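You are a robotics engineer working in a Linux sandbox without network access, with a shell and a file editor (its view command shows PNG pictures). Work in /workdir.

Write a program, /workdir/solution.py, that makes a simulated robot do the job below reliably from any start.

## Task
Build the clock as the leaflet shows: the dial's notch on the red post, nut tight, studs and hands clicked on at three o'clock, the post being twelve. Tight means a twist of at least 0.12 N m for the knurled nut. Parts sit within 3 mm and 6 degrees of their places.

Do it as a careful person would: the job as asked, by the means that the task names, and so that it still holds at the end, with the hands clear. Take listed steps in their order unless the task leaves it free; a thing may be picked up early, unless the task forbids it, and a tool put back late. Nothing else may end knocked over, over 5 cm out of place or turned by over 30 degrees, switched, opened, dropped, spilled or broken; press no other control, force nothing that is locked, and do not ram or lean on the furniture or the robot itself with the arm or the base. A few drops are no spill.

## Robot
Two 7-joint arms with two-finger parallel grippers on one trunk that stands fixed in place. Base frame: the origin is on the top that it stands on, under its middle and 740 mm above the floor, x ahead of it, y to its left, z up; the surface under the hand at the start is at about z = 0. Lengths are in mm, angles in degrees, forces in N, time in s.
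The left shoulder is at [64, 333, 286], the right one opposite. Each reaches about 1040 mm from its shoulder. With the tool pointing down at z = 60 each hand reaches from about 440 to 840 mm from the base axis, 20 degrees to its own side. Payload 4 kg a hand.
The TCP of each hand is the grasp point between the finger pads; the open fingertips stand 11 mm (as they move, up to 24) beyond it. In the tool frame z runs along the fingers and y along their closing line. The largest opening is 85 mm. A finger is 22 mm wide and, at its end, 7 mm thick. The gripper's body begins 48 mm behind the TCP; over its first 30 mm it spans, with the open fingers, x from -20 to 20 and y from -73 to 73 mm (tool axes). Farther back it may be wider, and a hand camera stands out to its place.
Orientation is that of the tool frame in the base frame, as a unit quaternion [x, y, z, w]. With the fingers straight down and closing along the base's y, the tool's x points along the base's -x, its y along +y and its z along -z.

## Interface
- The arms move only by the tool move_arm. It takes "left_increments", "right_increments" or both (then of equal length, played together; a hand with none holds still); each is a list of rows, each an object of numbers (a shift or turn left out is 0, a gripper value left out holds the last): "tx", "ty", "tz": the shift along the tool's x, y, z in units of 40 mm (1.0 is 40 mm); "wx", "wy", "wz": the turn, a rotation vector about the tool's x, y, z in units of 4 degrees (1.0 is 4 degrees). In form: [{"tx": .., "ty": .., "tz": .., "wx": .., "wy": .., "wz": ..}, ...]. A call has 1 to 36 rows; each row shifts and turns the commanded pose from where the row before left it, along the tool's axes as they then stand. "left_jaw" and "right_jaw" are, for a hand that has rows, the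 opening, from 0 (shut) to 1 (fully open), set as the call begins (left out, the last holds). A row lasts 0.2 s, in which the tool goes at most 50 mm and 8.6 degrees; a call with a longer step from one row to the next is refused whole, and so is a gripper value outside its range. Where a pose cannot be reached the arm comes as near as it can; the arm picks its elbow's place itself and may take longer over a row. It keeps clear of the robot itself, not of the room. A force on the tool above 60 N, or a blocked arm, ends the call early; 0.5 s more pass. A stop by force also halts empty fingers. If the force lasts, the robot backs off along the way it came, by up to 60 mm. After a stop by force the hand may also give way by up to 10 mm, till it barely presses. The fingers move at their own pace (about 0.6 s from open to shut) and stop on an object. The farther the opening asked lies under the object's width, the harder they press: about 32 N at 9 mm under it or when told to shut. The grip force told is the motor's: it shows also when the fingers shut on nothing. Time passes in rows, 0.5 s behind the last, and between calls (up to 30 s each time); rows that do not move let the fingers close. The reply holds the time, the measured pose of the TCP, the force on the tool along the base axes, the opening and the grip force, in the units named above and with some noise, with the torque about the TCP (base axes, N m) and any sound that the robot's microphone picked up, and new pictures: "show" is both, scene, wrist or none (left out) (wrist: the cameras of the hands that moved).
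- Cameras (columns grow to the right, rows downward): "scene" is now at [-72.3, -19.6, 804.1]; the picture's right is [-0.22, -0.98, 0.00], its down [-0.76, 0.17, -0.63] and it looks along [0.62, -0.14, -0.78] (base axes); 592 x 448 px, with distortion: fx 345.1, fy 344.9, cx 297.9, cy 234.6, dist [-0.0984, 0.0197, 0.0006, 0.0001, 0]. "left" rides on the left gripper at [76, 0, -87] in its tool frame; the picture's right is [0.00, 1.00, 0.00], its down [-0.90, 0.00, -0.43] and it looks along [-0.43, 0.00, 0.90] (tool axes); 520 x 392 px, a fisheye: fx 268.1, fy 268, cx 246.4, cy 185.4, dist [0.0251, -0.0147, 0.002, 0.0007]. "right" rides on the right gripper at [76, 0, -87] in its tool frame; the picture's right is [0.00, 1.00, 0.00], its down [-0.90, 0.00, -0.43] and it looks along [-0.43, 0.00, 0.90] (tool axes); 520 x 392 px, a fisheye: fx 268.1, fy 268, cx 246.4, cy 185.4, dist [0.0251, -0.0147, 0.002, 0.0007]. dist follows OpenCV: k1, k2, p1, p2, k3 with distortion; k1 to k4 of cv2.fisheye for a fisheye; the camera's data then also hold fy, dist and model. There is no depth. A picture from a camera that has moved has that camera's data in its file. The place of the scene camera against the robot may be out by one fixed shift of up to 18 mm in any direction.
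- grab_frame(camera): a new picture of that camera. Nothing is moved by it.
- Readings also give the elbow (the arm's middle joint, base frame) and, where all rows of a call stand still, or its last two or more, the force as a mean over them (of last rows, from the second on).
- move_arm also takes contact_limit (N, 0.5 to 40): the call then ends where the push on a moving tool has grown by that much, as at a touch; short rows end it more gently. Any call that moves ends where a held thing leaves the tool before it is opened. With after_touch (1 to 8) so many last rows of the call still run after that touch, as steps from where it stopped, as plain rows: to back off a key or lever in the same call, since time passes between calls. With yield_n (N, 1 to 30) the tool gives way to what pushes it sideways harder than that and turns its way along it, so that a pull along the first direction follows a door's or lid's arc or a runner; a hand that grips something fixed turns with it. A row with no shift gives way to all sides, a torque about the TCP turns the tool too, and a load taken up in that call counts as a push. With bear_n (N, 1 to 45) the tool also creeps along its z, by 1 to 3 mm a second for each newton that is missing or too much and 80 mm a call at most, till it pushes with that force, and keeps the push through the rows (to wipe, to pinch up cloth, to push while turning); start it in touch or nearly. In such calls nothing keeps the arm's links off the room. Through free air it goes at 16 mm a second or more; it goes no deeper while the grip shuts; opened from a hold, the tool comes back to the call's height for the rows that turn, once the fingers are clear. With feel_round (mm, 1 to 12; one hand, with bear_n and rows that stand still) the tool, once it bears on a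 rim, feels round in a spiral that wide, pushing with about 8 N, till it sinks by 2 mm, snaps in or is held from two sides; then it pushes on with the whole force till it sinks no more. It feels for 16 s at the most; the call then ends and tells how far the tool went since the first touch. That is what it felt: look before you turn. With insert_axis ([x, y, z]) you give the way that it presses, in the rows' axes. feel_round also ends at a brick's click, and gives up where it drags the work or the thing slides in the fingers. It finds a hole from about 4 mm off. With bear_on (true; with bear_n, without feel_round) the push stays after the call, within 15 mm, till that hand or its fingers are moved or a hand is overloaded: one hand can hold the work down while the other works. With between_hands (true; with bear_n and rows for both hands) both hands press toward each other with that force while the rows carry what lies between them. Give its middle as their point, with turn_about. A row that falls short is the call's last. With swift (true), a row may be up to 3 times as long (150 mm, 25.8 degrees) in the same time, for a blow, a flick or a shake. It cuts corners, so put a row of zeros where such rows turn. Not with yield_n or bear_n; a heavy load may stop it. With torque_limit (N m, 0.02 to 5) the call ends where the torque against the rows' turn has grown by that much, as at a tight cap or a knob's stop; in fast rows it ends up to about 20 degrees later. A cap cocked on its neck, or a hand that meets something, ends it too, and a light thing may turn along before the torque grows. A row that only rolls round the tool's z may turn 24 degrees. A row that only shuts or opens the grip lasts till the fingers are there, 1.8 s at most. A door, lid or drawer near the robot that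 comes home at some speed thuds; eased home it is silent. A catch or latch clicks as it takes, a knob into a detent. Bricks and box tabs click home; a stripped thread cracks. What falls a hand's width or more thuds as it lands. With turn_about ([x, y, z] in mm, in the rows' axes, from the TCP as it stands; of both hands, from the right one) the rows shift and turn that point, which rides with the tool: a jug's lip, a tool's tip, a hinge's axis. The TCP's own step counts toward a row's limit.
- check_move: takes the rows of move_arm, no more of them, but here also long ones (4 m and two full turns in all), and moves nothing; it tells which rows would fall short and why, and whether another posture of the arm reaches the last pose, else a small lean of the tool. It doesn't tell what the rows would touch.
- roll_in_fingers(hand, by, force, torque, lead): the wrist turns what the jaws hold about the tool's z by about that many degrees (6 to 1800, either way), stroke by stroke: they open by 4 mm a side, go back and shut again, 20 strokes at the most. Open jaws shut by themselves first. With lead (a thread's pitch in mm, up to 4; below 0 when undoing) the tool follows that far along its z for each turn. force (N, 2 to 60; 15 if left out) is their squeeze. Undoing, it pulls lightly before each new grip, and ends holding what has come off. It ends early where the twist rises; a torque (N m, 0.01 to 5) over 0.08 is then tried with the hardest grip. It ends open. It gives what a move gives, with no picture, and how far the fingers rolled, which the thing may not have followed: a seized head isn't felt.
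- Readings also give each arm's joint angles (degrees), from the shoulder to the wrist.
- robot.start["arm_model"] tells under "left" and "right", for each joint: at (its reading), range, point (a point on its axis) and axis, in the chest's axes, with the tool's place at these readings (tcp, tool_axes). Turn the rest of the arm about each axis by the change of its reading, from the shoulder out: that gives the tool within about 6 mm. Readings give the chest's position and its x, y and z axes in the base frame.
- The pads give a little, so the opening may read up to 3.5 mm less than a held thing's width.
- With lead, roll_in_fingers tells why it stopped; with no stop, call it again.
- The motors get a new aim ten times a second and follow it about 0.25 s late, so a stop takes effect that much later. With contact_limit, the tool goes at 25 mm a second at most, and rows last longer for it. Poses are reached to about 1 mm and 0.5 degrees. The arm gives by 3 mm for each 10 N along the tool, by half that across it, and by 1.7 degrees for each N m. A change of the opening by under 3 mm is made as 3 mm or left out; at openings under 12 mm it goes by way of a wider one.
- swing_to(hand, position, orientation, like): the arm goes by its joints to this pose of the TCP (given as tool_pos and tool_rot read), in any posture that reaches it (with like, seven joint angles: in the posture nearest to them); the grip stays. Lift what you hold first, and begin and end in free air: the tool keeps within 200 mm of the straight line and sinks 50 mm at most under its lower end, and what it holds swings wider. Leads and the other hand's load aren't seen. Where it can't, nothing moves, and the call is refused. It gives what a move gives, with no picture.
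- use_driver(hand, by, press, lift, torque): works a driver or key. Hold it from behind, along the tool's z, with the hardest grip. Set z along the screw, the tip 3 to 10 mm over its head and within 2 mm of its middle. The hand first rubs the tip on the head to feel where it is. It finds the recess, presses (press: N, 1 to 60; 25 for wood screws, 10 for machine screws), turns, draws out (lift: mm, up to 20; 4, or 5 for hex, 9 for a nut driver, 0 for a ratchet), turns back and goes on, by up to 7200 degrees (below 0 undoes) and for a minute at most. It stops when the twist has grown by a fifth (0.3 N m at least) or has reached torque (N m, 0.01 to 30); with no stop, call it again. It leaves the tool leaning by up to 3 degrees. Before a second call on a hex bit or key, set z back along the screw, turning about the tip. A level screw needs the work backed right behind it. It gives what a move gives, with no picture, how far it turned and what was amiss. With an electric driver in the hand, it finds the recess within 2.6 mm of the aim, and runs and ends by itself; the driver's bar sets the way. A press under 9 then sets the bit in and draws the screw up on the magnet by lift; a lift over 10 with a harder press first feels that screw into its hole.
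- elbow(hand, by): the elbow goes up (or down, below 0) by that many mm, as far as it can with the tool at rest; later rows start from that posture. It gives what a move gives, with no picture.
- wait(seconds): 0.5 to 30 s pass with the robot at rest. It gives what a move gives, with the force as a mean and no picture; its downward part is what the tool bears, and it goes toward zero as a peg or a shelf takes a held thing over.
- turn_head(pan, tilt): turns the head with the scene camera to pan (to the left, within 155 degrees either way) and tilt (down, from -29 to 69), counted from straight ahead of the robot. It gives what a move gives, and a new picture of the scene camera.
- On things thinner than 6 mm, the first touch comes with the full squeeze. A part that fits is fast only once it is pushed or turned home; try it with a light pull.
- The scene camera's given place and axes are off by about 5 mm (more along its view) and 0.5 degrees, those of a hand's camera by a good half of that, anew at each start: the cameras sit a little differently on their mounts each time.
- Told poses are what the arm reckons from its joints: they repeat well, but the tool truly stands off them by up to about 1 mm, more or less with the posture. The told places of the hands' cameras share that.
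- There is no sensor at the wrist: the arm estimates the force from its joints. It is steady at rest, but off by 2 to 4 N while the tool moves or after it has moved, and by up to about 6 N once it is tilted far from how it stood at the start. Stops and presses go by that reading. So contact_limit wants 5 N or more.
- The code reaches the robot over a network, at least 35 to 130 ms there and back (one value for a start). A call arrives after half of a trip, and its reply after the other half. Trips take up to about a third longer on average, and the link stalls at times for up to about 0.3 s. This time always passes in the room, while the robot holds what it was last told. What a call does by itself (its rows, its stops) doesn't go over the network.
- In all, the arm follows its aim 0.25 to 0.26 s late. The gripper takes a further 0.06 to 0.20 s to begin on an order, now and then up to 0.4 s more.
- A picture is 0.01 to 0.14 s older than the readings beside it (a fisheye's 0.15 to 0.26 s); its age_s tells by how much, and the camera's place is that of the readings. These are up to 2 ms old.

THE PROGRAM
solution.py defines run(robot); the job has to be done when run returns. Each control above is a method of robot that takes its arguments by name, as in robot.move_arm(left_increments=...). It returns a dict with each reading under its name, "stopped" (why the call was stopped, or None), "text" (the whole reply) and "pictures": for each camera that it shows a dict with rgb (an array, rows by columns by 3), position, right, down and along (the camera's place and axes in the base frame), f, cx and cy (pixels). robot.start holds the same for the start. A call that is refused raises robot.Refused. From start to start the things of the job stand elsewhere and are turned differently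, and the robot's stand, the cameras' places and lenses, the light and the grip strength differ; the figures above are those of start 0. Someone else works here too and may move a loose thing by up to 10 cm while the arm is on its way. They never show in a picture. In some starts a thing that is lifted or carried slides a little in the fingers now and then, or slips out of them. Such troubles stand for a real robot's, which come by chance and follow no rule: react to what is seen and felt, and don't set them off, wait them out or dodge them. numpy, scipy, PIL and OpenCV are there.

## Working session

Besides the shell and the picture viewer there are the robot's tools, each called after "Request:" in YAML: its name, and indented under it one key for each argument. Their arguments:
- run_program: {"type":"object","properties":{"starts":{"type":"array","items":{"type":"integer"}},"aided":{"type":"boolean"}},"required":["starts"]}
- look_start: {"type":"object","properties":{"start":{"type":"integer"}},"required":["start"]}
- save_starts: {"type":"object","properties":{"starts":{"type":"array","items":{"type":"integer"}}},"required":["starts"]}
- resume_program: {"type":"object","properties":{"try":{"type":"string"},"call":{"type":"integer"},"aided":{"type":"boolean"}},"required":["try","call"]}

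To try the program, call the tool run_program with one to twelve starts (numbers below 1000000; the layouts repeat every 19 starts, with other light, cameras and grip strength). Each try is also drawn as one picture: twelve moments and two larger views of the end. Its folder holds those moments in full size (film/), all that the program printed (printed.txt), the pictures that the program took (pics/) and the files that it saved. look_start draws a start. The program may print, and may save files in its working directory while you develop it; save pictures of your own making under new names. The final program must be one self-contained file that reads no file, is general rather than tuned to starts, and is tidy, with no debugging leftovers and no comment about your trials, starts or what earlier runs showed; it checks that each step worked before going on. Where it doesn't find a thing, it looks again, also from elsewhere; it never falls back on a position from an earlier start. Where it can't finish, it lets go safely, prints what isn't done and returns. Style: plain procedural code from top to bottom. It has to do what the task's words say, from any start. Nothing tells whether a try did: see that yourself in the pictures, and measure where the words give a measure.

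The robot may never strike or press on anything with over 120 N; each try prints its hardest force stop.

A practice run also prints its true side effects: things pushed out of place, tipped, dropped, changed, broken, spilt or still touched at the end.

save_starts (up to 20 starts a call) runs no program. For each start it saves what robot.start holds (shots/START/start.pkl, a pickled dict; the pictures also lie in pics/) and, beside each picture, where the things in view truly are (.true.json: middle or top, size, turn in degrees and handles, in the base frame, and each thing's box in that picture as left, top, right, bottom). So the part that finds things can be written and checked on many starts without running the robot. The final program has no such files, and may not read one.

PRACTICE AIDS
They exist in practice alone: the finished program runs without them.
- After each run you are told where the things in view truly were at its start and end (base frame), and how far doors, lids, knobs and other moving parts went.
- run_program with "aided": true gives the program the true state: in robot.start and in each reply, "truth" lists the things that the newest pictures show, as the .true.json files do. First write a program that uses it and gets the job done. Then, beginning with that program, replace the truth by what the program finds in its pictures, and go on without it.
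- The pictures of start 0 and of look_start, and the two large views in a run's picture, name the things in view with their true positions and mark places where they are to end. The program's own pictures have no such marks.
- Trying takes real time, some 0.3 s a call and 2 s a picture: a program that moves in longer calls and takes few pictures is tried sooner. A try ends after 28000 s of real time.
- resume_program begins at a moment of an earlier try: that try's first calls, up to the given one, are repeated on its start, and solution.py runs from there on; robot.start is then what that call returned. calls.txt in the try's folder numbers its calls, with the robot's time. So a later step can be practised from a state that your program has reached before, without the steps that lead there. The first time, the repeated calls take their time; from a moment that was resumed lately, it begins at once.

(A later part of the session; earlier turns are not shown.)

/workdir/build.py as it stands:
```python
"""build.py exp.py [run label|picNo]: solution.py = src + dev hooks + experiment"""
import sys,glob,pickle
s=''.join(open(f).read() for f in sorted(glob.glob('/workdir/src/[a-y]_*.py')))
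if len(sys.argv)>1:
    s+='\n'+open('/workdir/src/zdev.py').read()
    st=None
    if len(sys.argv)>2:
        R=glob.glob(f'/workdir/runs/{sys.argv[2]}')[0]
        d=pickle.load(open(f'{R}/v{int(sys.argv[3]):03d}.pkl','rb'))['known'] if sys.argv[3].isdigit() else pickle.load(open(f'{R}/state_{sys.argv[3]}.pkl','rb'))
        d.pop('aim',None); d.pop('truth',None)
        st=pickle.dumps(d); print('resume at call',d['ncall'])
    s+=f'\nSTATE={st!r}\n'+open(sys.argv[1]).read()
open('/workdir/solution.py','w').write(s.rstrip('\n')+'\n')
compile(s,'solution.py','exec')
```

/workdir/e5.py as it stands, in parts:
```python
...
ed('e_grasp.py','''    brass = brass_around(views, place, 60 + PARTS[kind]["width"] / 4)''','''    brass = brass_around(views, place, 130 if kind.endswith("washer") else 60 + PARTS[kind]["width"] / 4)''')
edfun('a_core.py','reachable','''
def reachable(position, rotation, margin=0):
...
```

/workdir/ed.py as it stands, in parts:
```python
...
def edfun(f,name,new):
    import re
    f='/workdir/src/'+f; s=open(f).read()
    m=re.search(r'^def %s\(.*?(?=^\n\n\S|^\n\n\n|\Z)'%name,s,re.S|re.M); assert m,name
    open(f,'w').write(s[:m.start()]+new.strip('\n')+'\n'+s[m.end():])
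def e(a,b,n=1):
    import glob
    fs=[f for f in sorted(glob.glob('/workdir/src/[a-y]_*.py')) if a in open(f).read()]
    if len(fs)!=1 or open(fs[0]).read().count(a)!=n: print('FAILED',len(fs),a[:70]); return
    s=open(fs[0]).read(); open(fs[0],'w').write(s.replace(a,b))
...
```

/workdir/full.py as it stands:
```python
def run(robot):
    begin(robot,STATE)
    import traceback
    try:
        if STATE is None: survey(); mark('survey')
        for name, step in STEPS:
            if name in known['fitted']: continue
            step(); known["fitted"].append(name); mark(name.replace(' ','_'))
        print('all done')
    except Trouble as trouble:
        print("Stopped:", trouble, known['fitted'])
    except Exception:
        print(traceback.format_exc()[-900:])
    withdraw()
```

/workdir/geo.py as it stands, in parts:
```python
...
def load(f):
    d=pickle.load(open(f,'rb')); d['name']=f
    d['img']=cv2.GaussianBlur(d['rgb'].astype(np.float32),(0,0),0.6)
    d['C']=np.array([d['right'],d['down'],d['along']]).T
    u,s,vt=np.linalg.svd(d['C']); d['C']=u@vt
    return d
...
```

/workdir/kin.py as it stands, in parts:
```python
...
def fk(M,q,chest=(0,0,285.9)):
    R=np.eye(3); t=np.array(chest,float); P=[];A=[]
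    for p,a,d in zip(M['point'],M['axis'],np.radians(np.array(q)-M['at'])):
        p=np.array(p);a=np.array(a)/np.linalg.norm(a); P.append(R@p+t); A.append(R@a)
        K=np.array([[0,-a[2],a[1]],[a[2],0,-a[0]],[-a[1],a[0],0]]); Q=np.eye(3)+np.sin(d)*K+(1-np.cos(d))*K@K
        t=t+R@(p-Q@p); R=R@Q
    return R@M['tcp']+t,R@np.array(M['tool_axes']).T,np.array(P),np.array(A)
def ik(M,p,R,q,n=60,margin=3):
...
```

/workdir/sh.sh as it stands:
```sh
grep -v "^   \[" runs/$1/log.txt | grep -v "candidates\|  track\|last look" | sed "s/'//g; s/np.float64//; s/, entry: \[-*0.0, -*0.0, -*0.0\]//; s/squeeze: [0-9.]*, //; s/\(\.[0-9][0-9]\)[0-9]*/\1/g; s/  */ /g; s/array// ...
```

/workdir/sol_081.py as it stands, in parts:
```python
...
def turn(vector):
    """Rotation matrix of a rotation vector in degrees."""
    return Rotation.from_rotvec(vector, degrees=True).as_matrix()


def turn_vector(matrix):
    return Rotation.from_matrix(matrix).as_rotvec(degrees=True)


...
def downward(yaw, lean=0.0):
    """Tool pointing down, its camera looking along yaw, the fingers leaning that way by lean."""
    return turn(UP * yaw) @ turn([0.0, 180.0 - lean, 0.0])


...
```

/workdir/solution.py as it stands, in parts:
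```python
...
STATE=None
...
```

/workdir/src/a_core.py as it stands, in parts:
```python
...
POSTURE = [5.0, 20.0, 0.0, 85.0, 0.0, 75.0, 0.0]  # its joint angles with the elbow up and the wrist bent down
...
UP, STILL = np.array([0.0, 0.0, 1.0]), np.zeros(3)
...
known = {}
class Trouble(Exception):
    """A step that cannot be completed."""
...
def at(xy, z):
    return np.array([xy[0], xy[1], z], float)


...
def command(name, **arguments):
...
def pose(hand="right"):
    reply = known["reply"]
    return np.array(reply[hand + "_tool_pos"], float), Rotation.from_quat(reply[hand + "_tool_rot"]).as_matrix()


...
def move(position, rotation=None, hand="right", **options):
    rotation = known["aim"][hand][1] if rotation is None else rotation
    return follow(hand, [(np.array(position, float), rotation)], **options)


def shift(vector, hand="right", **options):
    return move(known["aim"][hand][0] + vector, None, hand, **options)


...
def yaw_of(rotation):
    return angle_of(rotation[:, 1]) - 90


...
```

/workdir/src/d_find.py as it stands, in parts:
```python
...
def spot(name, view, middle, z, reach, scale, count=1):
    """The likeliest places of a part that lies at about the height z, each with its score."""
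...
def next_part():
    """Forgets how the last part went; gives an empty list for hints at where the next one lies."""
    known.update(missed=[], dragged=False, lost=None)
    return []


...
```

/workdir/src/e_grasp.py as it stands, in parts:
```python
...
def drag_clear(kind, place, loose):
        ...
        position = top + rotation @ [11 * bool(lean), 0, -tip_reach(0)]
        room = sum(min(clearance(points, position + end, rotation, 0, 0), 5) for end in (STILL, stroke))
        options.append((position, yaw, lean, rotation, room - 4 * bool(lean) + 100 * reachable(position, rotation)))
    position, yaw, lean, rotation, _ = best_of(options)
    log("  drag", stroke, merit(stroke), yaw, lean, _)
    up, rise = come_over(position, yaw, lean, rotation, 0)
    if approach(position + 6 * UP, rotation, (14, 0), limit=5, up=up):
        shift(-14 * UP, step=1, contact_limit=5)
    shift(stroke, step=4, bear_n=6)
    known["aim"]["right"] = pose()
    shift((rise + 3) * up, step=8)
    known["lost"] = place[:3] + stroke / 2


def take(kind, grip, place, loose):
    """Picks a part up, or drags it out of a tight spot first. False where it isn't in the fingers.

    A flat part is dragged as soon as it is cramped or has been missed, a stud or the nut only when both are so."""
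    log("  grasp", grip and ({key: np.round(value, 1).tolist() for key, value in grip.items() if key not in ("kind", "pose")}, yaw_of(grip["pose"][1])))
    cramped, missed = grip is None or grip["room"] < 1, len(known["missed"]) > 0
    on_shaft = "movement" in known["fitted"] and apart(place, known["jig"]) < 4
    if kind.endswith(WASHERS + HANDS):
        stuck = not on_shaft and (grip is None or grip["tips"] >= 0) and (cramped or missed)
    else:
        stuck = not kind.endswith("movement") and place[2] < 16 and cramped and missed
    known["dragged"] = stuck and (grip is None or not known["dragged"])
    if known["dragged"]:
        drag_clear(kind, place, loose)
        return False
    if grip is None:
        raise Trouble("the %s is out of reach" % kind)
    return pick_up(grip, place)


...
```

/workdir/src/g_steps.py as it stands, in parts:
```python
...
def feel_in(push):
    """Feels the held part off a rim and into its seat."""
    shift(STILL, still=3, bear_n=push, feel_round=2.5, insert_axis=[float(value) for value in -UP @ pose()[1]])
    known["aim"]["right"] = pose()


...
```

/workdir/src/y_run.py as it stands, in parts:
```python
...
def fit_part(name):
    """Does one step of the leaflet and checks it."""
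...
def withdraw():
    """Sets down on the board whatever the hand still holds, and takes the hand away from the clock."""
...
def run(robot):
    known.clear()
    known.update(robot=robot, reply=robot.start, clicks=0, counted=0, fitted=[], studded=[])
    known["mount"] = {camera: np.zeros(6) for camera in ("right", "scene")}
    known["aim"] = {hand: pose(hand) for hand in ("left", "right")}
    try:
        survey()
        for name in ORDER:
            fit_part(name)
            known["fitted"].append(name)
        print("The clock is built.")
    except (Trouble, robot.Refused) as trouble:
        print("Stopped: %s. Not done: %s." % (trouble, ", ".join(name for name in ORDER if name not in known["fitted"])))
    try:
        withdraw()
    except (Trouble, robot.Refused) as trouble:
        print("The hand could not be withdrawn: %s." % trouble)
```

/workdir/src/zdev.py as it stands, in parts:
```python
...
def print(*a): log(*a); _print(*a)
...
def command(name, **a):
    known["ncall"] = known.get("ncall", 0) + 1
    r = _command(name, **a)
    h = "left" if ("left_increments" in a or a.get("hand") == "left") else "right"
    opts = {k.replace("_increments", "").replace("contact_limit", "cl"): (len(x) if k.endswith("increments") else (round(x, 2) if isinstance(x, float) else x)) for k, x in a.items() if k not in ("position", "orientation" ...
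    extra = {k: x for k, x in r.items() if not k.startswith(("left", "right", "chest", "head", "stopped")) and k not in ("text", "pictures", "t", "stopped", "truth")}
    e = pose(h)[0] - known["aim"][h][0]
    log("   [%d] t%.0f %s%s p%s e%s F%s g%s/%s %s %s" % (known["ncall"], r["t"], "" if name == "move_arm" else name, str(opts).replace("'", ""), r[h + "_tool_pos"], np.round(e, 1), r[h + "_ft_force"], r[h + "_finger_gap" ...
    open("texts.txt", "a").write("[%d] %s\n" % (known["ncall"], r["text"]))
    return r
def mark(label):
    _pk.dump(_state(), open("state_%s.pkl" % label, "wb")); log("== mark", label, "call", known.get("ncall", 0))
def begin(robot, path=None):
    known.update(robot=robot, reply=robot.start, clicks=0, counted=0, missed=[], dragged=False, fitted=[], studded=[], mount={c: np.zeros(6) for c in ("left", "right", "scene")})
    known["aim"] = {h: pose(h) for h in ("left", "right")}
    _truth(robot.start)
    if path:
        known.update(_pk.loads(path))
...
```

```bash
cd /workdir && python - <<'EOF'
s=open('src/zdev.py').read()
s=s.replace('''    open("texts.txt", "a")''','''    open("joints.txt", "a").write("[%d] %s %s p%s\\n" % (known["ncall"], _sys._getframe(2).f_code.co_name + "<" + _sys._getframe(3).f_code.co_name, r["right_joint angles"], r["right_tool_pos"]))
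    open("texts.txt", "a")''')
open('src/zdev.py','w').write(s)
s=open('full.py').read().replace("mark(name.replace(' ','_'))","mark(name.replace(' ','_'))\n            if name=='hour hand': break").replace("except Trouble as","except (Trouble, robot.Refused) as")
open('hh.py','w').write(s)
EOF
python build.py hh.py 083_start238 studs
```

```text
resume at call 498
```

Request:
resume_program:
  try: "082_start238"
  call: 401
  aided: true

```text
start 238: the program ran to its end; ended at 898 s after 61 calls; force stops 0; side effects: none; picture: runs/084_start238/film.png
truly, at the start (base frame, mm): clock jig middle [604.0, -354.0, 38.0], turned 135.0 degrees; clock movement middle [336.0, -86.0, 30.0], turned 33.0 degrees; rubber washer middle [515.0, -96.0, 17.0], turned 135.0 degrees; poured dial middle [768.0, -508.0, 39.0], turned 100.0 degrees; brass washer middle [480.0, -61.0, 17.0], turned 135.0 degrees; knurled nut middle [520.0, -280.0, 10.0], turned 27.0 degrees; hour stud middle [505.0, -135.0, 13.0], turned -108.0 degrees; hour stud middle [421.0, -164.0, 13.0], turned -153.0 degrees; hour stud middle [497.0, -60.0, 13.0], turned -43.0 degrees; hour stud middle [453.0, -75.0, 13.0], turned 38.0 degrees; hour hand middle [437.0, -233.0, 21.0], turned 135.0 degrees; minute hand middle [391.0, -265.0, 21.0], turned 45.0 degrees; leaflet middle [375.0, -531.0, 133.0], turned 131.0 degrees; clock work board middle [624.0, -334.0, 18.0], turned 135.0 degrees
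truly, at the end (base frame, mm): clock jig middle [605.0, -354.0, 38.0], turned 135.0 degrees; clock movement middle [609.0, -351.0, 60.0], turned -135.0 degrees; rubber washer middle [609.0, -350.0, 54.0], turned 27.0 degrees; poured dial middle [609.0, -351.0, 58.0], turned 135.0 degrees; brass washer middle [608.0, -351.0, 62.0], turned -1.0 degrees; knurled nut middle [609.0, -351.0, 66.0], turned -137.0 degrees; hour stud middle [658.0, -400.0, 62.0], turned -14.0 degrees; hour stud middle [658.0, -303.0, 62.0], turned 33.0 degrees; hour stud middle [560.0, -400.0, 62.0], turned -43.0 degrees; hour stud middle [560.0, -302.0, 62.0], turned -56.0 degrees; hour hand middle [525.0, -207.0, 8.0], turned -138.0 degrees; minute hand middle [391.0, -265.0, 21.0], turned 45.0 degrees; clock work board middle [624.0, -334.0, 18.0], turned 135.0 degrees; leaflet middle [375.0, -531.0, 133.0], turned 131.0 degrees
Stopped: it found no way there; nothing moved ['movement', 'rubber washer', 'dial', 'brass washer', 'nut', 'studs']
```

```bash
cd /workdir; sh sh.sh 084_start238; sed 's/, /,/g' runs/084_start238/joints.txt | cut -c1-120; grep -o "hour hand [^;]*" runs/084_start238/truth.txt | uniq; tail -22 runs/084_start238/log.txt | cut -c1-220
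```

```text
 found hour hand [ 551.66 -276.27 5.35 194.63 0. 2.29] 0.86
 lies 6.61 4.89 -0.46
 grasp ({lean: -6, yaw: 0.0, offset: [-0.2, 0.0, 26.6], tips: 1.2, room: -18.3, opening: 19}, (-165.36))
 drag [-22.5 38.97 0. ] 15.59 141.23 -35 105.62
 found hour hand [ 543.84 -256.59 5.36 194.22 0. 2.23] 0.97
 lies 6.69 3.95 -0.00
 grasp ({lean: -30, yaw: 0.0, offset: [-3.4, -0.0, 30.1], tips: 1.2, room: -9.0, opening: 16.5}, (-165.77))
 in hand hour hand [ 2.74 -1.3 ] 0.37 true 14.46
 lowered to [-0.67 0.24 12.48]
 in hand hour hand [-1.92 -0.97] 0.42 true 11.44
 lowered to [ 0.32 -0.23 12.36]
 in hand hour hand [ 3.63 -0.37] 0.34 true 12.52
 lowered to [ 0.73 0.54 12.57]
 free spot 110.0 [145. -50. 13.] -102.36
Stopped: it found no way there; nothing moved [movement, rubber washer, dial, brass washer, nut, studs]
[499] arrive<travel [49.7,27.8,36.6,97.9,-19.0,60.6,38.4] p[463.4,-140.8,190.6]
[501] arrive<travel [9.3,39.7,14.0,85.8,-10.4,55.6,134.4] p[586.2,-322.2,121.3]
[503] arrive<travel [15.8,36.4,14.9,92.9,-11.4,52.3,129.8] p[549.8,-272.9,119.8]
[505] arrive<travel [79.4,61.0,79.0,121.8,-64.9,31.7,-6.6] p[511.4,-242.2,100.6]
[506] move<come_over [73.2,61.8,71.7,121.1,-72.1,26.2,-0.4] p[529.1,-256.4,69.3]
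[507] move<approach [69.7,61.6,68.4,120.5,-76.0,23.9,3.9] p[539.0,-264.3,57.7]
[508] move<approach [67.2,62.2,65.3,120.0,-80.0,21.8,7.4] p[545.4,-269.5,43.6]
[509] move<shift [66.4,62.5,64.0,119.9,-81.7,20.9,8.7] p[546.2,-269.8,37.3]
[510] move<shift [72.5,64.9,65.1,119.9,-77.5,21.5,-1.0] p[531.5,-238.7,31.9]
[511] move<shift [84.9,62.4,78.2,121.2,-60.8,32.2,-16.1] p[494.0,-206.4,92.5]
[512] arrive<travel [38.3,36.8,49.3,90.1,-29.8,67.5,62.4] p[539.7,-254.5,184.4]
[514] arrive<travel [18.0,40.6,25.9,87.2,-19.6,57.2,137.4] p[578.3,-305.7,120.3]
[516] arrive<travel [24.6,37.0,25.4,94.2,-18.7,53.0,131.6] p[543.0,-256.7,119.7]
[518] arrive<travel [30.7,28.2,35.2,137.8,-119.7,24.8,127.3] p[487.1,-270.7,99.2]
[519] move<come_over [31.3,36.7,36.2,135.0,-125.1,30.5,129.7] p[509.6,-265.4,66.1]
[521] move<approach [33.0,43.4,39.2,136.5,-134.3,40.5,136.2] p[521.3,-262.1,48.2]
[522] move<approach [32.9,45.2,39.1,135.8,-135.1,41.5,136.3] p[525.6,-261.4,40.5]
[523] move<approach [32.9,46.8,38.8,135.0,-135.8,42.2,136.1] p[529.9,-260.1,33.1]
[524] move<shift [32.9,46.8,38.9,135.0,-135.9,42.2,136.2] p[530.0,-260.0,33.3]
[525] pick_up<take [34.3,30.3,41.1,140.9,-126.9,32.5,134.4] p[488.7,-270.1,102.2]
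[526] arrive<travel [55.3,29.0,39.4,125.5,-154.0,-16.3,98.2] p[489.3,-270.5,126.1]
[528] arrive<travel [28.9,35.3,23.5,106.7,-152.9,-25.1,100.6] p[597.5,-339.9,125.1]
[530] move<approach [27.1,36.1,22.3,105.9,-153.0,-24.9,102.0] p[602.4,-344.5,120.2]
[531] move<approach [27.3,36.6,22.5,106.2,-152.7,-24.1,101.4] p[601.9,-344.7,115.5]
[532] move<approach [27.2,36.9,22.4,106.5,-152.1,-23.7,100.6] p[601.0,-344.1,111.7]
[533] arrive<travel [55.1,28.6,32.3,124.8,-141.3,-17.5,86.2] p[488.9,-231.6,123.6]
[535] arrive<travel [25.7,35.2,20.3,106.0,-150.9,-25.5,100.4] p[602.2,-344.1,124.4]
[537] move<approach [27.8,35.9,22.6,106.6,-151.6,-24.3,101.2] p[600.8,-342.6,120.3]
[538] move<approach [27.8,36.5,22.7,107.0,-151.2,-23.4,100.6] p[600.3,-343.6,115.0]
[539] move<approach [27.6,36.9,22.5,107.0,-150.6,-23.0,100.0] p[600.9,-343.4,111.6]
[540] arrive<travel [54.3,27.8,31.4,125.2,-140.9,-17.1,86.7] p[487.7,-230.1,124.9]
[542] arrive<travel [25.9,34.8,20.4,106.7,-149.8,-24.7,100.5] p[601.3,-343.0,125.3]
[544] move<approach [25.4,35.5,20.4,106.8,-149.5,-23.8,100.3] p[602.6,-346.4,119.8]
[545] move<approach [25.6,36.3,20.6,106.8,-149.2,-23.1,99.7] p[604.0,-345.6,114.3]
[546] move<approach [25.5,36.5,20.5,106.9,-148.8,-22.8,99.2] p[603.9,-345.4,111.8]
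[547] move<shift [24.0,32.9,18.0,105.6,-149.1,-27.5,101.2] p[602.8,-345.6,141.5]
[548] arrive<travel [-13.0,45.0,-60.8,91.0,-138.7,-69.4,168.5] p[503.6,-157.7,169.3]
[550] move<take_posture [-12.9,40.3,-78.3,64.5,-139.6,-102.3,172.8] p[503.7,-157.0,370.7]
[552] move<withdraw [-12.8,40.4,-78.2,64.5,-139.7,-102.3,172.8] p[503.8,-156.9,370.3]
[553] move<withdraw [-19.6,58.5,-72.0,89.4,-123.1,-75.4,164.4] p[538.6,-193.8,124.8]
[554] move<withdraw [-18.1,64.8,-66.2,93.5,-116.1,-67.3,160.1] p[538.6,-193.3,43.0]
[555] move<shift [-18.1,64.8,-66.2,93.5,-116.1,-67.3,160.1] p[538.6,-193.3,43.0]
[556] move<withdraw [-19.6,58.2,-71.7,89.5,-123.4,-75.1,164.6] p[538.7,-193.5,126.1]
[557] move<take_posture [-15.4,47.1,-86.9,59.4,-129.8,-108.5,175.2] p[538.9,-194.4,370.4]
[558] travel<withdraw [-0.2,17.6,0.0,72.0,-0.1,90.7,0.1] p[500.2,-329.8,380.1]
[559] arrive<travel [14.7,19.9,-4.6,87.3,1.8,72.7,-19.3] p[481.6,-192.9,279.3]
hour hand [538.0, -280.0, 8.0] y-164.0 t4
hour hand [530.0, -260.0, 8.0] y-165.0 t4
hour hand [488.0, -269.0, 102.0] y143.0 t11
hour hand [597.0, -339.0, 101.0] y134.0 t11
hour hand [488.0, -231.0, 100.0] y148.0 t11
hour hand [601.0, -342.0, 101.0] y134.0 t11
hour hand [487.0, -229.0, 101.0] y149.0 t11
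hour hand [600.0, -342.0, 101.0] y135.0 t11
hour hand [494.0, -167.0, 150.0] y-138.0 t35
  in hand hour hand [ 3.63 -0.37] 0.34285714285714286 true 12.529287831428361
   [542] t860 {right: 6} p[601.3, -343.0, 125.3] e[0.7 0.2 0.3] F[2.6, 1.4, -1.3] g8.1/24.1  
   [543] pic 121 right ['bring_over', 'place_part']
  track [-0.03 -0.26  0.   -0.01] 0.9493670886075949
   [544] t861 {right: 1} p[602.6, -346.4, 119.8] e[-0.6 -0.5 -0.3] F[2.7, 1.2, -1.3] g8.1/23.4  
   [545] t862 {right: 3, cl: 5} p[604.0, -345.6, 114.3] e[ 0.4  0.  -0.6] F[1.9, 1.4, -1.1] g8.1/23.6  
   [546] t864 {right: 6, cl: 5} p[603.9, -345.4, 111.8] e[ 0.7  0.4 10.2] F[1.7, -0.5, -2.2] g8.1/24.5 stopped in row 4 (right hand): the force on the tool changed by as much as was asked; the commanded pose now lies on 
  lowered to [ 0.73  0.54 12.57]
   [547] t865 {right: 4} p[602.8, -345.6, 141.5] e[-1.1 -0.2 -0.3] F[2.6, 1.4, -3.0] g8.1/23.7  
   [548] t868 {right: 14} p[503.6, -157.7, 169.3] e[ 0.6 -0.  -0.7] F[2.4, 1.0, -0.7] g8.1/23.3  
   [549] pic 122 right ['lay_down', 'place_part']
  free spot 110.0 [145. -50.  13.] -102.36429993015312
   [550] t870 {right: 5} p[503.7, -157.0, 370.7] e[0.1 0.7 0.7] F[3.0, 1.7, -1.6] g8.1/23.5  
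Stopped: it found no way there; nothing moved ['movement', 'rubber washer', 'dial', 'brass washer', 'nut', 'studs']
   [552] t871 {right: 1} p[503.8, -156.9, 370.3] e[ 0.1  0.1 -0.4] F[3.0, 1.8, -1.7] g8.1/23.5  
   [553] t873 {right: 6} p[538.6, -193.8, 124.8] e[ 0.2 -0.8 -0.2] F[3.2, 2.5, -1.0] g8.1/24.1  
   [554] t877 {right: 23, cl: 6} p[538.6, -193.3, 43.0] e[ 0.2 -0.3 28. ] F[1.9, 0.0, -0.3] g8.1/23.9 stopped in row 19 (right hand): the force on the tool changed by as much as was asked; the commanded pose now lies on 
   [555] t879 {right: 3, right_jaw: 0.21} p[538.6, -193.3, 43.0] e[0. 0. 0.] F[1.9, 0.0, -0.3] g17.7/0.0  
   [556] t882 {right: 11} p[538.7, -193.5, 126.1] e[ 0.3 -0.5  1.1] F[2.8, 1.5, -1.8] g17.7/0.1  
   [557] t884 {right: 6} p[538.9, -194.4, 370.4] e[ 0.2 -0.9  0.4] F[2.6, 1.1, -1.7] g17.7/0.1  
   [558] t896 swing_to{hand: right} p[500.2, -329.8, 380.1] e[ -38.5 -136.3   10.1] F[3.8, 0.5, -1.5] g17.7/0.1  
   [559] t898 {right: 6, right_jaw: 1.0} p[481.6, -192.9, 279.3] e[-0.3  0.1 -0.7] F[2.1, 0.2, -0.1] g85.2/0.1  
```

```bash
cd /workdir && cat > fl.py <<'EOF'
from kin import *
import importlib.util,sys
S=pickle.load(open(sorted(glob.glob('shots/*/start.pkl'))[0],'rb')); M=S['arm_model']['right']; print(M['range'])
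import sol_081 as s
def dev(q0,q1):
    P=np.array([fk(M,np.array(q0)+(np.array(q1)-q0)*t)[0] for t in np.linspace(0,1,30)])
    a,b=P[0],P[-1]; u=(b-a)/max(np.linalg.norm(b-a),1e-6); t=np.clip((P-a)@u,0,np.linalg.norm(b-a))
    return round(np.linalg.norm(P-a-t[:,None]*u,axis=1).max()), round(min(a[2],b[2])-P[:,2].min())
G=[-0.2,17.6,0.0,72.0,-0.1,90.7,0.1]
A=[-12.9,40.3,-78.3,64.5,-139.6,-102.3,172.8]; B=[-15.4,47.1,-86.9,59.4,-129.8,-108.5,175.2]; C=[55.3,29.0,39.4,125.5,-154.0,-16.3,98.2]; D=[-13.0,45.0,-60.8,91.0,-138.7,-69.4,168.5]
for q in (A,B,C,D): print(fk(M,q)[0].round(),dev(q,G))
for q in (A,B,C):
  for p,lean in (([500,-330,380],0),([500,-330,380],-40),([600,-330,380],-60),([650,-330,380],-75),([560,-330,260],-50)):
    R=s.downward(180,lean); qq=np.array(q); p0,R0,_,_=fk(M,qq)
    for t in np.linspace(0,1,30):
        qq,ok=ik(M,p0+(np.array(p)-p0)*t,R0@s.turn(s.turn_vector(R0.T@R)*t),qq)
    g,ok2=ik(M,np.array(p),R,s.POSTURE)
    print(p,lean,ok,qq.round(),dev(qq,G),'same',g.round(),dev(qq,g))
EOF
python fl.py; grep -h "swing_to" runs/0[4-8]*/log.txt | grep -v "\[3\]" | wc -l; grep -l "no way" runs/*/printed.txt
```

```text
[[-175.0, 175.0], [-126.0, 126.0], [-175.0, 175.0], [2.0, 145.0], [-175.0, 175.0], [-117.0, 117.0], [-175.0, 175.0]]
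[ 504. -157.  371.] (421, 1)
[ 539. -194.  370.] (417, 1)
[ 489. -271.  126.] (308, 0)
[ 504. -158.  169.] (377, 0)
[500, -330, 380] 0 True [ -39.   33.  -74.   71. -148.  -98.  152.] (433, 0) same [ 1. 17.  2. 72. -1. 90.  1.] (432, 1)
[500, -330, 380] -40 True [ -93.   23. -117.  113. -133.  -46.  137.] (290, 9) same [  2.  -8.   2. 114.   0.  34.  -0.] (164, 0)
[600, -330, 380] -60 True [-57.   5. -60. 121. -54.  -5.  57.] (97, 16) same [  2.   1.   2. 122.   1.  -3.  -1.] (5, 4)
[650, -330, 380] -75 True [-56.  34. -78. 126. -35. -47.  55.] (146, 82) same [  2.  12.   2. 127.   1. -34.  -1.] (53, 46)
[560, -330, 260] -50 True [-52.  19. -63. 131. -57. -21.  62.] (136, 0) same [ -0.   9.   0. 132.   1. -11.  -1.] (15, 9)
[500, -330, 380] 0 True [ -40.   42.  -91.   71. -137. -105.  143.] (436, 3) same [ 1. 17.  2. 72. -1. 90.  1.] (434, 3)
[500, -330, 380] -40 True [ -77.   36. -119.  113. -116.  -63.  122.] (304, 19) same [  2.  -8.   2. 114.   0.  34.  -0.] (196, 0)
[600, -330, 380] -60 True [ -67.   38. -102.  121.  -77.  -48.   94.] (206, 44) same [  2.   1.   2. 122.   1.  -3.  -1.] (92, 40)
[650, -330, 380] -75 True [-56.  51. -95. 126. -43. -63.  76.] (210, 104) same [  2.  12.   2. 127.   1. -34.  -1.] (100, 75)
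[560, -330, 260] -50 True [-60.  42. -91. 130. -71. -50.  84.] (206, 0) same [ -0.   9.   0. 132.   1. -11.  -1.] (64, 31)
[500, -330, 380] 0 True [ -18.   20.  -28.   72. -171.  -91.  172.] (438, 0) same [ 1. 17.  2. 72. -1. 90.  1.] (437, 0)
[500, -330, 380] -40 True [  59.  -15.   46.  115. -151.  -39.  152.] (348, 0) same [  2.  -8.   2. 114.   0.  34.  -0.] (198, 0)
[600, -330, 380] -60 True [  96.    3.  102.  124. -116.    7.  116.] (206, 13) same [  2.   1.   2. 122.   1.  -3.  -1.] (32, 29)
[650, -330, 380] -75 True [  61.   34.   88.  129. -139.   50.  120.] (221, 82) same [  2.  12.   2. 127.   1. -34.  -1.] (262, 218)
[560, -330, 260] -50 True [  55.   14.   66.  134. -123.   20.  121.] (200, 0) same [ -0.   9.   0. 132.   1. -11.  -1.] (85, 63)
6
runs/082_start238/printed.txt
runs/084_start238/printed.txt
```

```bash
cd /workdir && python - <<'EOF'
from ed import *
edfun('a_core.py','take_posture','''
def swing_to(position, rotation):
    """Swings the right arm by its joints to a pose in the working posture. False where there is no way."""
    try:
        command("swing_to", hand="right", position=position, orientation=Rotation.from_matrix(rotation).as_quat().tolist(),
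                like=POSTURE)
    except known["robot"].Refused:
        return False
    known["aim"]["right"] = pose()
    return True


def take_posture():
    """Lifts the right hand clear of everything and swings its arm into the working posture.

    Where no swing leads there, the tool is first pointed along the forearm, so that the wrist can turn over on the spot."""
    move(at(pose()[0], 370))
    upright, ahead = pose()[1], [580, -330, 380]
    for lean in (-52, -62, -42, -52):
        if swing_to([500, -330, 380], downward(180)):
            return
        move(ahead, turn([0, lean, 0]) @ upright)
        swing_to(ahead, downward(180, lean))
    raise Trouble("the arm finds no way into its working posture")


def straight_down():
    """The downward direction in the tool's axes."""
    return (-UP @ pose()[1]).tolist()
''')
e('insert_axis=[float(value) for value in -UP @ pose()[1]])','insert_axis=straight_down())')
e('shift(stroke, step=4, bear_n=6)','shift(stroke, step=4, bear_n=6, insert_axis=straight_down() if lean else None)')
e('''    known["dragged"] = stuck and (grip is None or not known["dragged"])
    if known["dragged"]:
''','''    drag = stuck and (grip is None or known["drags"] < (3 if grip["room"] < -4 else 1))
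    known["drags"] = known["drags"] + 1 if drag else 0
    if drag:
''')
e('known.update(missed=[], dragged=False, lost=None)','known.update(missed=[], drags=0, lost=None)')
EOF
grep -n "dragged" src/*; cat > tp.py <<'EOF'
def run(robot):
    begin(robot,STATE)
    import traceback
    try:
        fit_part('hour hand'); print('hour hand done')
        # flipped-wrist recoveries
        real=swing_to
        for like,p in (([-12.9,40.3,-78.3,64.5,-139.6,-102.3,172.8],[504,-157,371]),([-18,20,-28,72,-171,-91,100],[500,-330,380]),([40,20,30,72,160,-91,-100],[520,-280,370])):
            move(at(pose()[0],370))
            from scipy.spatial.transform import Rotation as Ro
            M=ARM; t,R,_,_=fk(M,like); R=downward(yaw_of(R)); t=np.array(p,float)
            try:
                move([580,-330,380],turn([0,-52,0])@pose()[1])
                command('swing_to',hand='right',position=t.tolist(),orientation=Ro.from_matrix(R).as_quat().tolist(),like=like)
            except robot.Refused as r: print('setup refused',r); known['aim']['right']=pose(); swing_to([500,-330,380],downward(180)); continue
            known['aim']['right']=pose(); print('flipped',known['reply']['right_joint angles'])
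            n=[0]
            def once(*a):
                n[0]+=1
                if n[0]==1: return False
                ok=real(*a); print(' swing',ok,known['reply']['right_joint angles'],known['reply']['right_elbow']); return ok
            globals()['swing_to']=once
            take_posture(); globals()['swing_to']=real
    except (Trouble, robot.Refused) as trouble:
        print("Stopped:", trouble, known['fitted'])
    except Exception:
        print(traceback.format_exc()[-900:])
    withdraw()
def fk(M,q,chest=(0,0,285.9)):
    R=np.eye(3); t=np.array(chest,float); P=[];A=[]
    for p,a,d in zip(M['point'],M['axis'],np.radians(np.array(q)-M['at'])):
        p=np.array(p);a=np.array(a)/np.linalg.norm(a); P.append(R@p+t); A.append(R@a)
        K=np.array([[0,-a[2],a[1]],[a[2],0,-a[0]],[-a[1],a[0],0]]); Q=np.eye(3)+np.sin(d)*K+(1-np.cos(d))*K@K
        t=t+R@(p-Q@p); R=R@Q
    return R@M['tcp']+t,R@np.array(M['tool_axes']).T,np.array(P),np.array(A)
EOF
python - <<'EOF'
import pickle,glob,numpy as np
M=pickle.load(open(sorted(glob.glob('/workdir/shots/*/start.pkl'))[0],'rb'))['arm_model']['right']
open('/workdir/tp.py','a').write('ARM=%r\n'%{k:np.array(M[k]).tolist() for k in ('point','axis','at','tcp','tool_axes')})
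EOF
python build.py tp.py 083_start238 studs
```

```text
FAILED 2 insert_axis=[float(value) for value in -UP @ pose()[1]])
src/e_grasp.py:176:    A flat part is dragged as soon as it is cramped or has been missed, a stud or the nut only when both are so."""
src/zdev.py:39:    known.update(robot=robot, reply=robot.start, clicks=0, counted=0, missed=[], dragged=False, fitted=[], studded=[], mount={c: np.zeros(6) for c in ("left", "right", "scene")})
resume at call 498
```

Request:
resume_program:
  try: "082_start238"
  call: 401
  aided: true

```text
start 238: the program crashed; ended at 922 s after 64 calls; force stops 0; side effects: none; picture: runs/085_start238/film.png
truly, at the start (base frame, mm): clock jig middle [604.0, -354.0, 38.0], turned 135.0 degrees; clock movement middle [336.0, -86.0, 30.0], turned 33.0 degrees; rubber washer middle [515.0, -96.0, 17.0], turned 135.0 degrees; poured dial middle [768.0, -508.0, 39.0], turned 100.0 degrees; brass washer middle [480.0, -61.0, 17.0], turned 135.0 degrees; knurled nut middle [520.0, -280.0, 10.0], turned 27.0 degrees; hour stud middle [505.0, -135.0, 13.0], turned -108.0 degrees; hour stud middle [421.0, -164.0, 13.0], turned -153.0 degrees; hour stud middle [497.0, -60.0, 13.0], turned -43.0 degrees; hour stud middle [453.0, -75.0, 13.0], turned 38.0 degrees; hour hand middle [437.0, -233.0, 21.0], turned 135.0 degrees; minute hand middle [391.0, -265.0, 21.0], turned 45.0 degrees; leaflet middle [375.0, -531.0, 133.0], turned 131.0 degrees; clock work board middle [624.0, -334.0, 18.0], turned 135.0 degrees
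truly, at the end (base frame, mm): clock jig middle [605.0, -354.0, 38.0], turned 135.0 degrees; clock movement middle [610.0, -350.0, 60.0], turned -135.0 degrees; poured dial middle [610.0, -350.0, 58.0], turned 135.0 degrees; knurled nut middle [610.0, -350.0, 66.0], turned -137.0 degrees; hour stud middle [659.0, -399.0, 62.0], turned -14.0 degrees; hour stud middle [659.0, -302.0, 62.0], turned 33.0 degrees; hour stud middle [561.0, -399.0, 62.0], turned -43.0 degrees; hour stud middle [561.0, -302.0, 62.0], turned -56.0 degrees; hour hand middle [599.0, -340.0, 76.0], turned 136.0 degrees; minute hand middle [391.0, -265.0, 21.0], turned 45.0 degrees; clock work board middle [625.0, -334.0, 18.0], turned 135.0 degrees; leaflet middle [366.0, -546.0, 133.0], turned 127.0 degrees
Stopped: the arm has run into something ['movement', 'rubber washer', 'dial', 'brass washer', 'nut', 'studs']
Traceback (most recent call last):
  File "solution.py", line 2034, in run
    withdraw()
    ~~~~~~~~^^
  File "solution.py", line 1937, in withdraw
    travel(to_base(known["board"], [200, 0, 280]), known["board"][3] + 45, jaw=85)
    ~~~~~~^^^^^^^^^^^^^^^^^^^^^^^^^^^^^^^^^^^^^^^^^^^^^^^^^^^^^^^^^^^^^^^^^^^^^^^^
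  File "solution.py", line 232, in travel
    take_posture()
    ~~~~~~~~~~~~^^
  File "solution.py", line 212, in take_posture
    move(at(pose()[0], 370))
    ~~~~^^^^^^^^^^^^^^^^^^^^
  File "solution.py", line 142, in move
    return follow(hand, [(np.array(position, float), rotation)], **options)
  File "solution.py", line 133, in follow
    reply = command("move_arm", **{hand + "_increments": rows[first:first + 36]}, **options)
  File "solution.py", line 1984, in command
    r = _command(name, **a)
  File "solution.py", line 93, in command
    raise Trouble("the arm has run into something")
<run_path>.Trouble: the arm has run into something
```

```bash
cd /workdir; sh sh.sh 085_start238; sed 's/, /,/g' runs/085_start238/joints.txt | cut -c1-120; grep -o "hour hand [^;]*" runs/085_start238/truth.txt | uniq; grep "bear_n" runs/085_start238/log.txt | cut -c1-220; tail -3 runs/085_start238/log.txt | cut -c1-300
```

```text
 found hour hand [ 551.58 -276.17 5.78 194.78 0. 2.88] 0.85
 lies 6.73 5.44 -0.71
 grasp ({lean: -6, yaw: 0.0, offset: [-0.2, 0.0, 26.6], tips: 1.2, room: -17.7, opening: 19}, (-165.22))
 drag [-22.5 38.97 0. ] 15.62 141.24 -35 105.69
 found hour hand [ 546.18 -266.5 4.75 193.99 0. 3.03] 0.93
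 lies 5.66 4.47 -0.34
 grasp ({lean: -30, yaw: 0.0, offset: [-3.4, -0.0, 30.1], tips: 1.2, room: -14.9, opening: 16.5}, (-166.00))
 drag [ 0. 45. 0.] 16.25 97.44 -35 106
 found hour hand [ 545.55 -248.44 5.25 188.53 0. 2.51] 0.96
 lies 6.92 3.98 0.48
 grasp ({lean: -30, yaw: 0.0, offset: [-3.4, -0.0, 30.1], tips: 1.2, room: -1.5, opening: 16.5}, (-171.46))
 in hand hour hand [-0.03 -0.31] 0.48 true 13.68
 lowered to [-0.08 0.44 5.96]
 felt to [-0.08 3.14 1.26]
 height hour hand [-0.4 0.65 3.37 -2.84] 0.71
 height hour hand [-0.39 0.46 2.46 0.98] 0.90
Stopped: the arm has run into something [movement, rubber washer, dial, brass washer, nut, studs]
[499] arrive<travel [49.7,27.8,36.6,97.9,-19.0,60.6,38.4] p[463.4,-140.8,190.6]
[501] arrive<travel [9.3,40.0,14.0,85.4,-10.3,56.0,134.2] p[586.6,-322.0,120.9]
[503] arrive<travel [15.8,36.2,14.7,93.2,-11.1,52.0,129.8] p[549.0,-273.1,120.3]
[505] arrive<travel [79.1,60.5,78.4,122.2,-65.8,30.8,-5.6] p[512.1,-242.7,99.6]
[506] move<come_over [73.3,61.2,71.4,121.6,-72.9,25.6,0.5] p[527.5,-255.8,70.2]
[507] move<approach [70.2,61.8,68.7,120.6,-75.8,23.9,3.3] p[538.2,-263.4,58.5]
[508] move<approach [67.2,62.4,65.5,119.9,-79.9,21.7,7.3] p[546.3,-270.4,44.0]
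[509] move<shift [66.7,62.8,64.1,119.9,-81.8,20.7,8.6] p[546.0,-270.0,37.3]
[510] move<shift [74.1,65.7,66.1,120.0,-75.7,22.6,-3.9] p[525.8,-233.7,31.7]
[511] move<shift [86.0,63.0,78.9,121.1,-59.8,33.3,-17.8] p[488.9,-202.8,92.9]
[512] arrive<travel [37.7,36.9,48.8,89.4,-29.6,68.1,62.2] p[541.1,-255.6,185.1]
[514] arrive<travel [16.3,40.4,24.5,87.2,-18.8,56.4,139.9] p[581.6,-313.3,120.3]
[516] arrive<travel [23.7,37.1,25.6,94.1,-19.1,53.0,134.7] p[545.7,-265.1,120.0]
[518] arrive<travel [69.2,77.4,87.3,86.6,-44.7,74.9,-70.5] p[540.5,-213.7,100.1]
[519] move<come_over [67.6,79.2,84.9,89.6,-46.9,70.1,-68.6] p[542.8,-236.4,70.3]
[520] move<approach [67.0,79.9,83.9,91.3,-48.1,67.5,-67.6] p[544.0,-248.3,58.3]
[521] move<approach [66.2,81.7,83.7,92.2,-50.3,66.2,-66.1] p[545.7,-258.4,43.9]
[522] move<shift [66.1,82.1,83.0,92.3,-50.7,65.6,-66.3] p[545.7,-259.0,37.6]
[523] move<shift [68.3,83.6,82.8,86.5,-48.9,70.0,-73.4] p[546.8,-216.2,31.8]
[524] move<shift [71.1,78.7,86.4,81.1,-44.2,78.6,-77.2] p[539.7,-169.2,92.9]
[525] arrive<travel [39.2,37.2,49.3,89.3,-30.5,67.6,61.3] p[544.7,-243.3,184.7]
[527] arrive<travel [19.2,40.5,26.9,87.7,-20.5,56.9,134.8] p[577.3,-299.4,120.1]
[529] arrive<travel [27.1,37.8,28.0,93.6,-20.8,53.9,129.3] p[545.3,-247.6,120.2]
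[531] arrive<travel [40.3,29.2,40.5,137.4,-122.0,22.1,119.0] p[487.0,-257.5,99.7]
[532] move<come_over [39.6,38.3,41.3,134.5,-126.3,28.5,120.6] p[511.3,-254.4,65.4]
[534] move<approach [42.4,46.0,45.2,136.3,-137.2,38.8,126.5] p[523.8,-252.2,47.7]
[535] move<approach [41.9,47.2,44.2,135.8,-138.8,39.4,127.4] p[527.1,-251.0,40.9]
[536] move<approach [41.6,49.0,43.9,134.9,-139.5,40.2,127.1] p[531.7,-250.0,32.5]
[537] move<shift [41.6,48.9,43.9,134.9,-139.4,40.2,127.1] p[531.8,-250.3,32.9]
[538] pick_up<take [45.7,32.5,47.5,141.1,-132.6,30.2,127.3] p[489.1,-256.3,101.5]
[539] arrive<travel [56.2,29.2,38.0,125.0,-151.2,-16.9,94.5] p[489.6,-256.4,125.6]
[541] arrive<travel [27.7,35.1,22.1,106.5,-151.9,-25.4,100.3] p[598.0,-340.9,125.0]
[543] move<approach [28.1,36.3,22.6,106.1,-151.7,-25.4,99.4] p[599.9,-341.8,119.4]
[544] move<approach [28.1,36.9,22.7,106.3,-151.4,-24.5,98.8] p[600.5,-342.0,114.2]
[545] move<approach [28.2,38.0,22.8,106.8,-150.7,-23.2,97.5] p[600.0,-341.9,104.6]
[546] move<shift [26.8,38.8,19.3,105.4,-145.5,-26.2,89.4] p[600.0,-339.2,99.9]
[547] move<shift [26.9,38.8,19.3,105.5,-145.3,-26.2,89.1] p[599.9,-339.2,99.9]
[548] move<let_go [24.6,35.5,16.3,104.1,-146.4,-30.7,92.2] p[599.0,-339.0,126.0]
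[550] arrive<travel [-12.8,42.6,-20.6,81.6,-164.3,-58.8,120.9] p[597.1,-338.6,125.7]
[551] move<approach [-14.6,44.4,-23.8,82.1,-160.9,-57.8,118.4] p[598.3,-339.5,112.8]
[552] move<approach [-16.5,45.7,-27.3,82.4,-157.5,-57.6,115.9] p[598.3,-339.0,105.4]
[553] move<approach [-16.4,46.3,-27.2,82.8,-157.1,-56.6,115.6] p[598.1,-338.8,97.7]
[554] move<shift [-16.4,46.2,-27.3,82.8,-157.1,-56.7,115.6] p[598.5,-338.9,98.6]
[555] move<turn_hand [12.9,37.4,-0.2,106.7,-124.7,-31.1,75.2] p[598.0,-338.7,97.7]
[556] move<shift [13.0,37.4,-0.2,106.7,-124.7,-31.1,75.2] p[598.0,-338.7,97.7]
[557] move<let_go [10.6,33.9,-3.6,105.2,-128.3,-35.5,80.4] p[597.7,-338.4,130.0]
[559] arrive<travel [-33.5,82.5,-104.8,79.1,-93.8,-104.9,175.3] p[611.0,-349.4,130.0]
[561] move<withdraw [-33.2,82.3,-106.3,79.3,-92.5,-106.2,175.2] p[613.7,-351.7,139.0]
hour hand [538.0, -280.0, 8.0] y-164.0 t4
hour hand [532.0, -270.0, 8.0] y-165.0 t5
hour hand [532.0, -251.0, 8.0] y-171.0 t5
hour hand [488.0, -256.0, 101.0] y145.0 t2
hour hand [597.0, -339.0, 100.0] y135.0 t2
hour hand [599.0, -338.0, 76.0] y132.0 t0
hour hand [599.0, -340.0, 76.0] y136.0 t0
   [510] t807 {right: 12, bear_n: 6, insert_axis: [-0.5734235413299019, 0.0018542458833943065, 0.8192569828941821]} p[525.8, -233.7, 31.7] e[ 2.3 -2.7 -5.6] F[2.9, -3.5, 6.5] g0.0/20.3  
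   [523] t840 {right: 12, bear_n: 6, insert_axis: [-0.570907996957652, 0.00638653211306256, 0.8209892028628456]} p[546.8, -216.2, 31.8] e[ 1.1 -2.2 -5.8] F[1.6, -3.7, 7.1] g0.0/19.4  
   [546] t897 {right: 4, bear_n: 9, feel_round: 2.5, insert_axis: [-0.5004570027420165, -0.0026960161760971046, 0.8657571945431675]} p[600.0, -339.2, 99.9] e[ 0.   2.7 -4.7] F[4.3, -0.2, 4.6] g8.1/26.0  {'the right tool 
   [559] t918 {right: 15, right_jaw: 0.16} p[611.0, -349.4, 130.0] e[1.5 0.9 6.6] F[2.3, 0.9, -0.3] g13.5/0.0  {'the right upper arm leant on something, up to 55 N': '', 'hardest press of base, trunk or arm so far': '56 N'}
Stopped: the arm has run into something ['movement', 'rubber washer', 'dial', 'brass washer', 'nut', 'studs']
   [561] t920 {right: 1} p[613.7, -351.7, 139.0] e[0.8 0.1 2.9] F[2.6, 0.6, -0.8] g13.5/0.1  {'the right upper arm leant on something, up to 25 N': '', 'hardest press of base, trunk or arm so far': '65 N', 'stops so far': 1}
```

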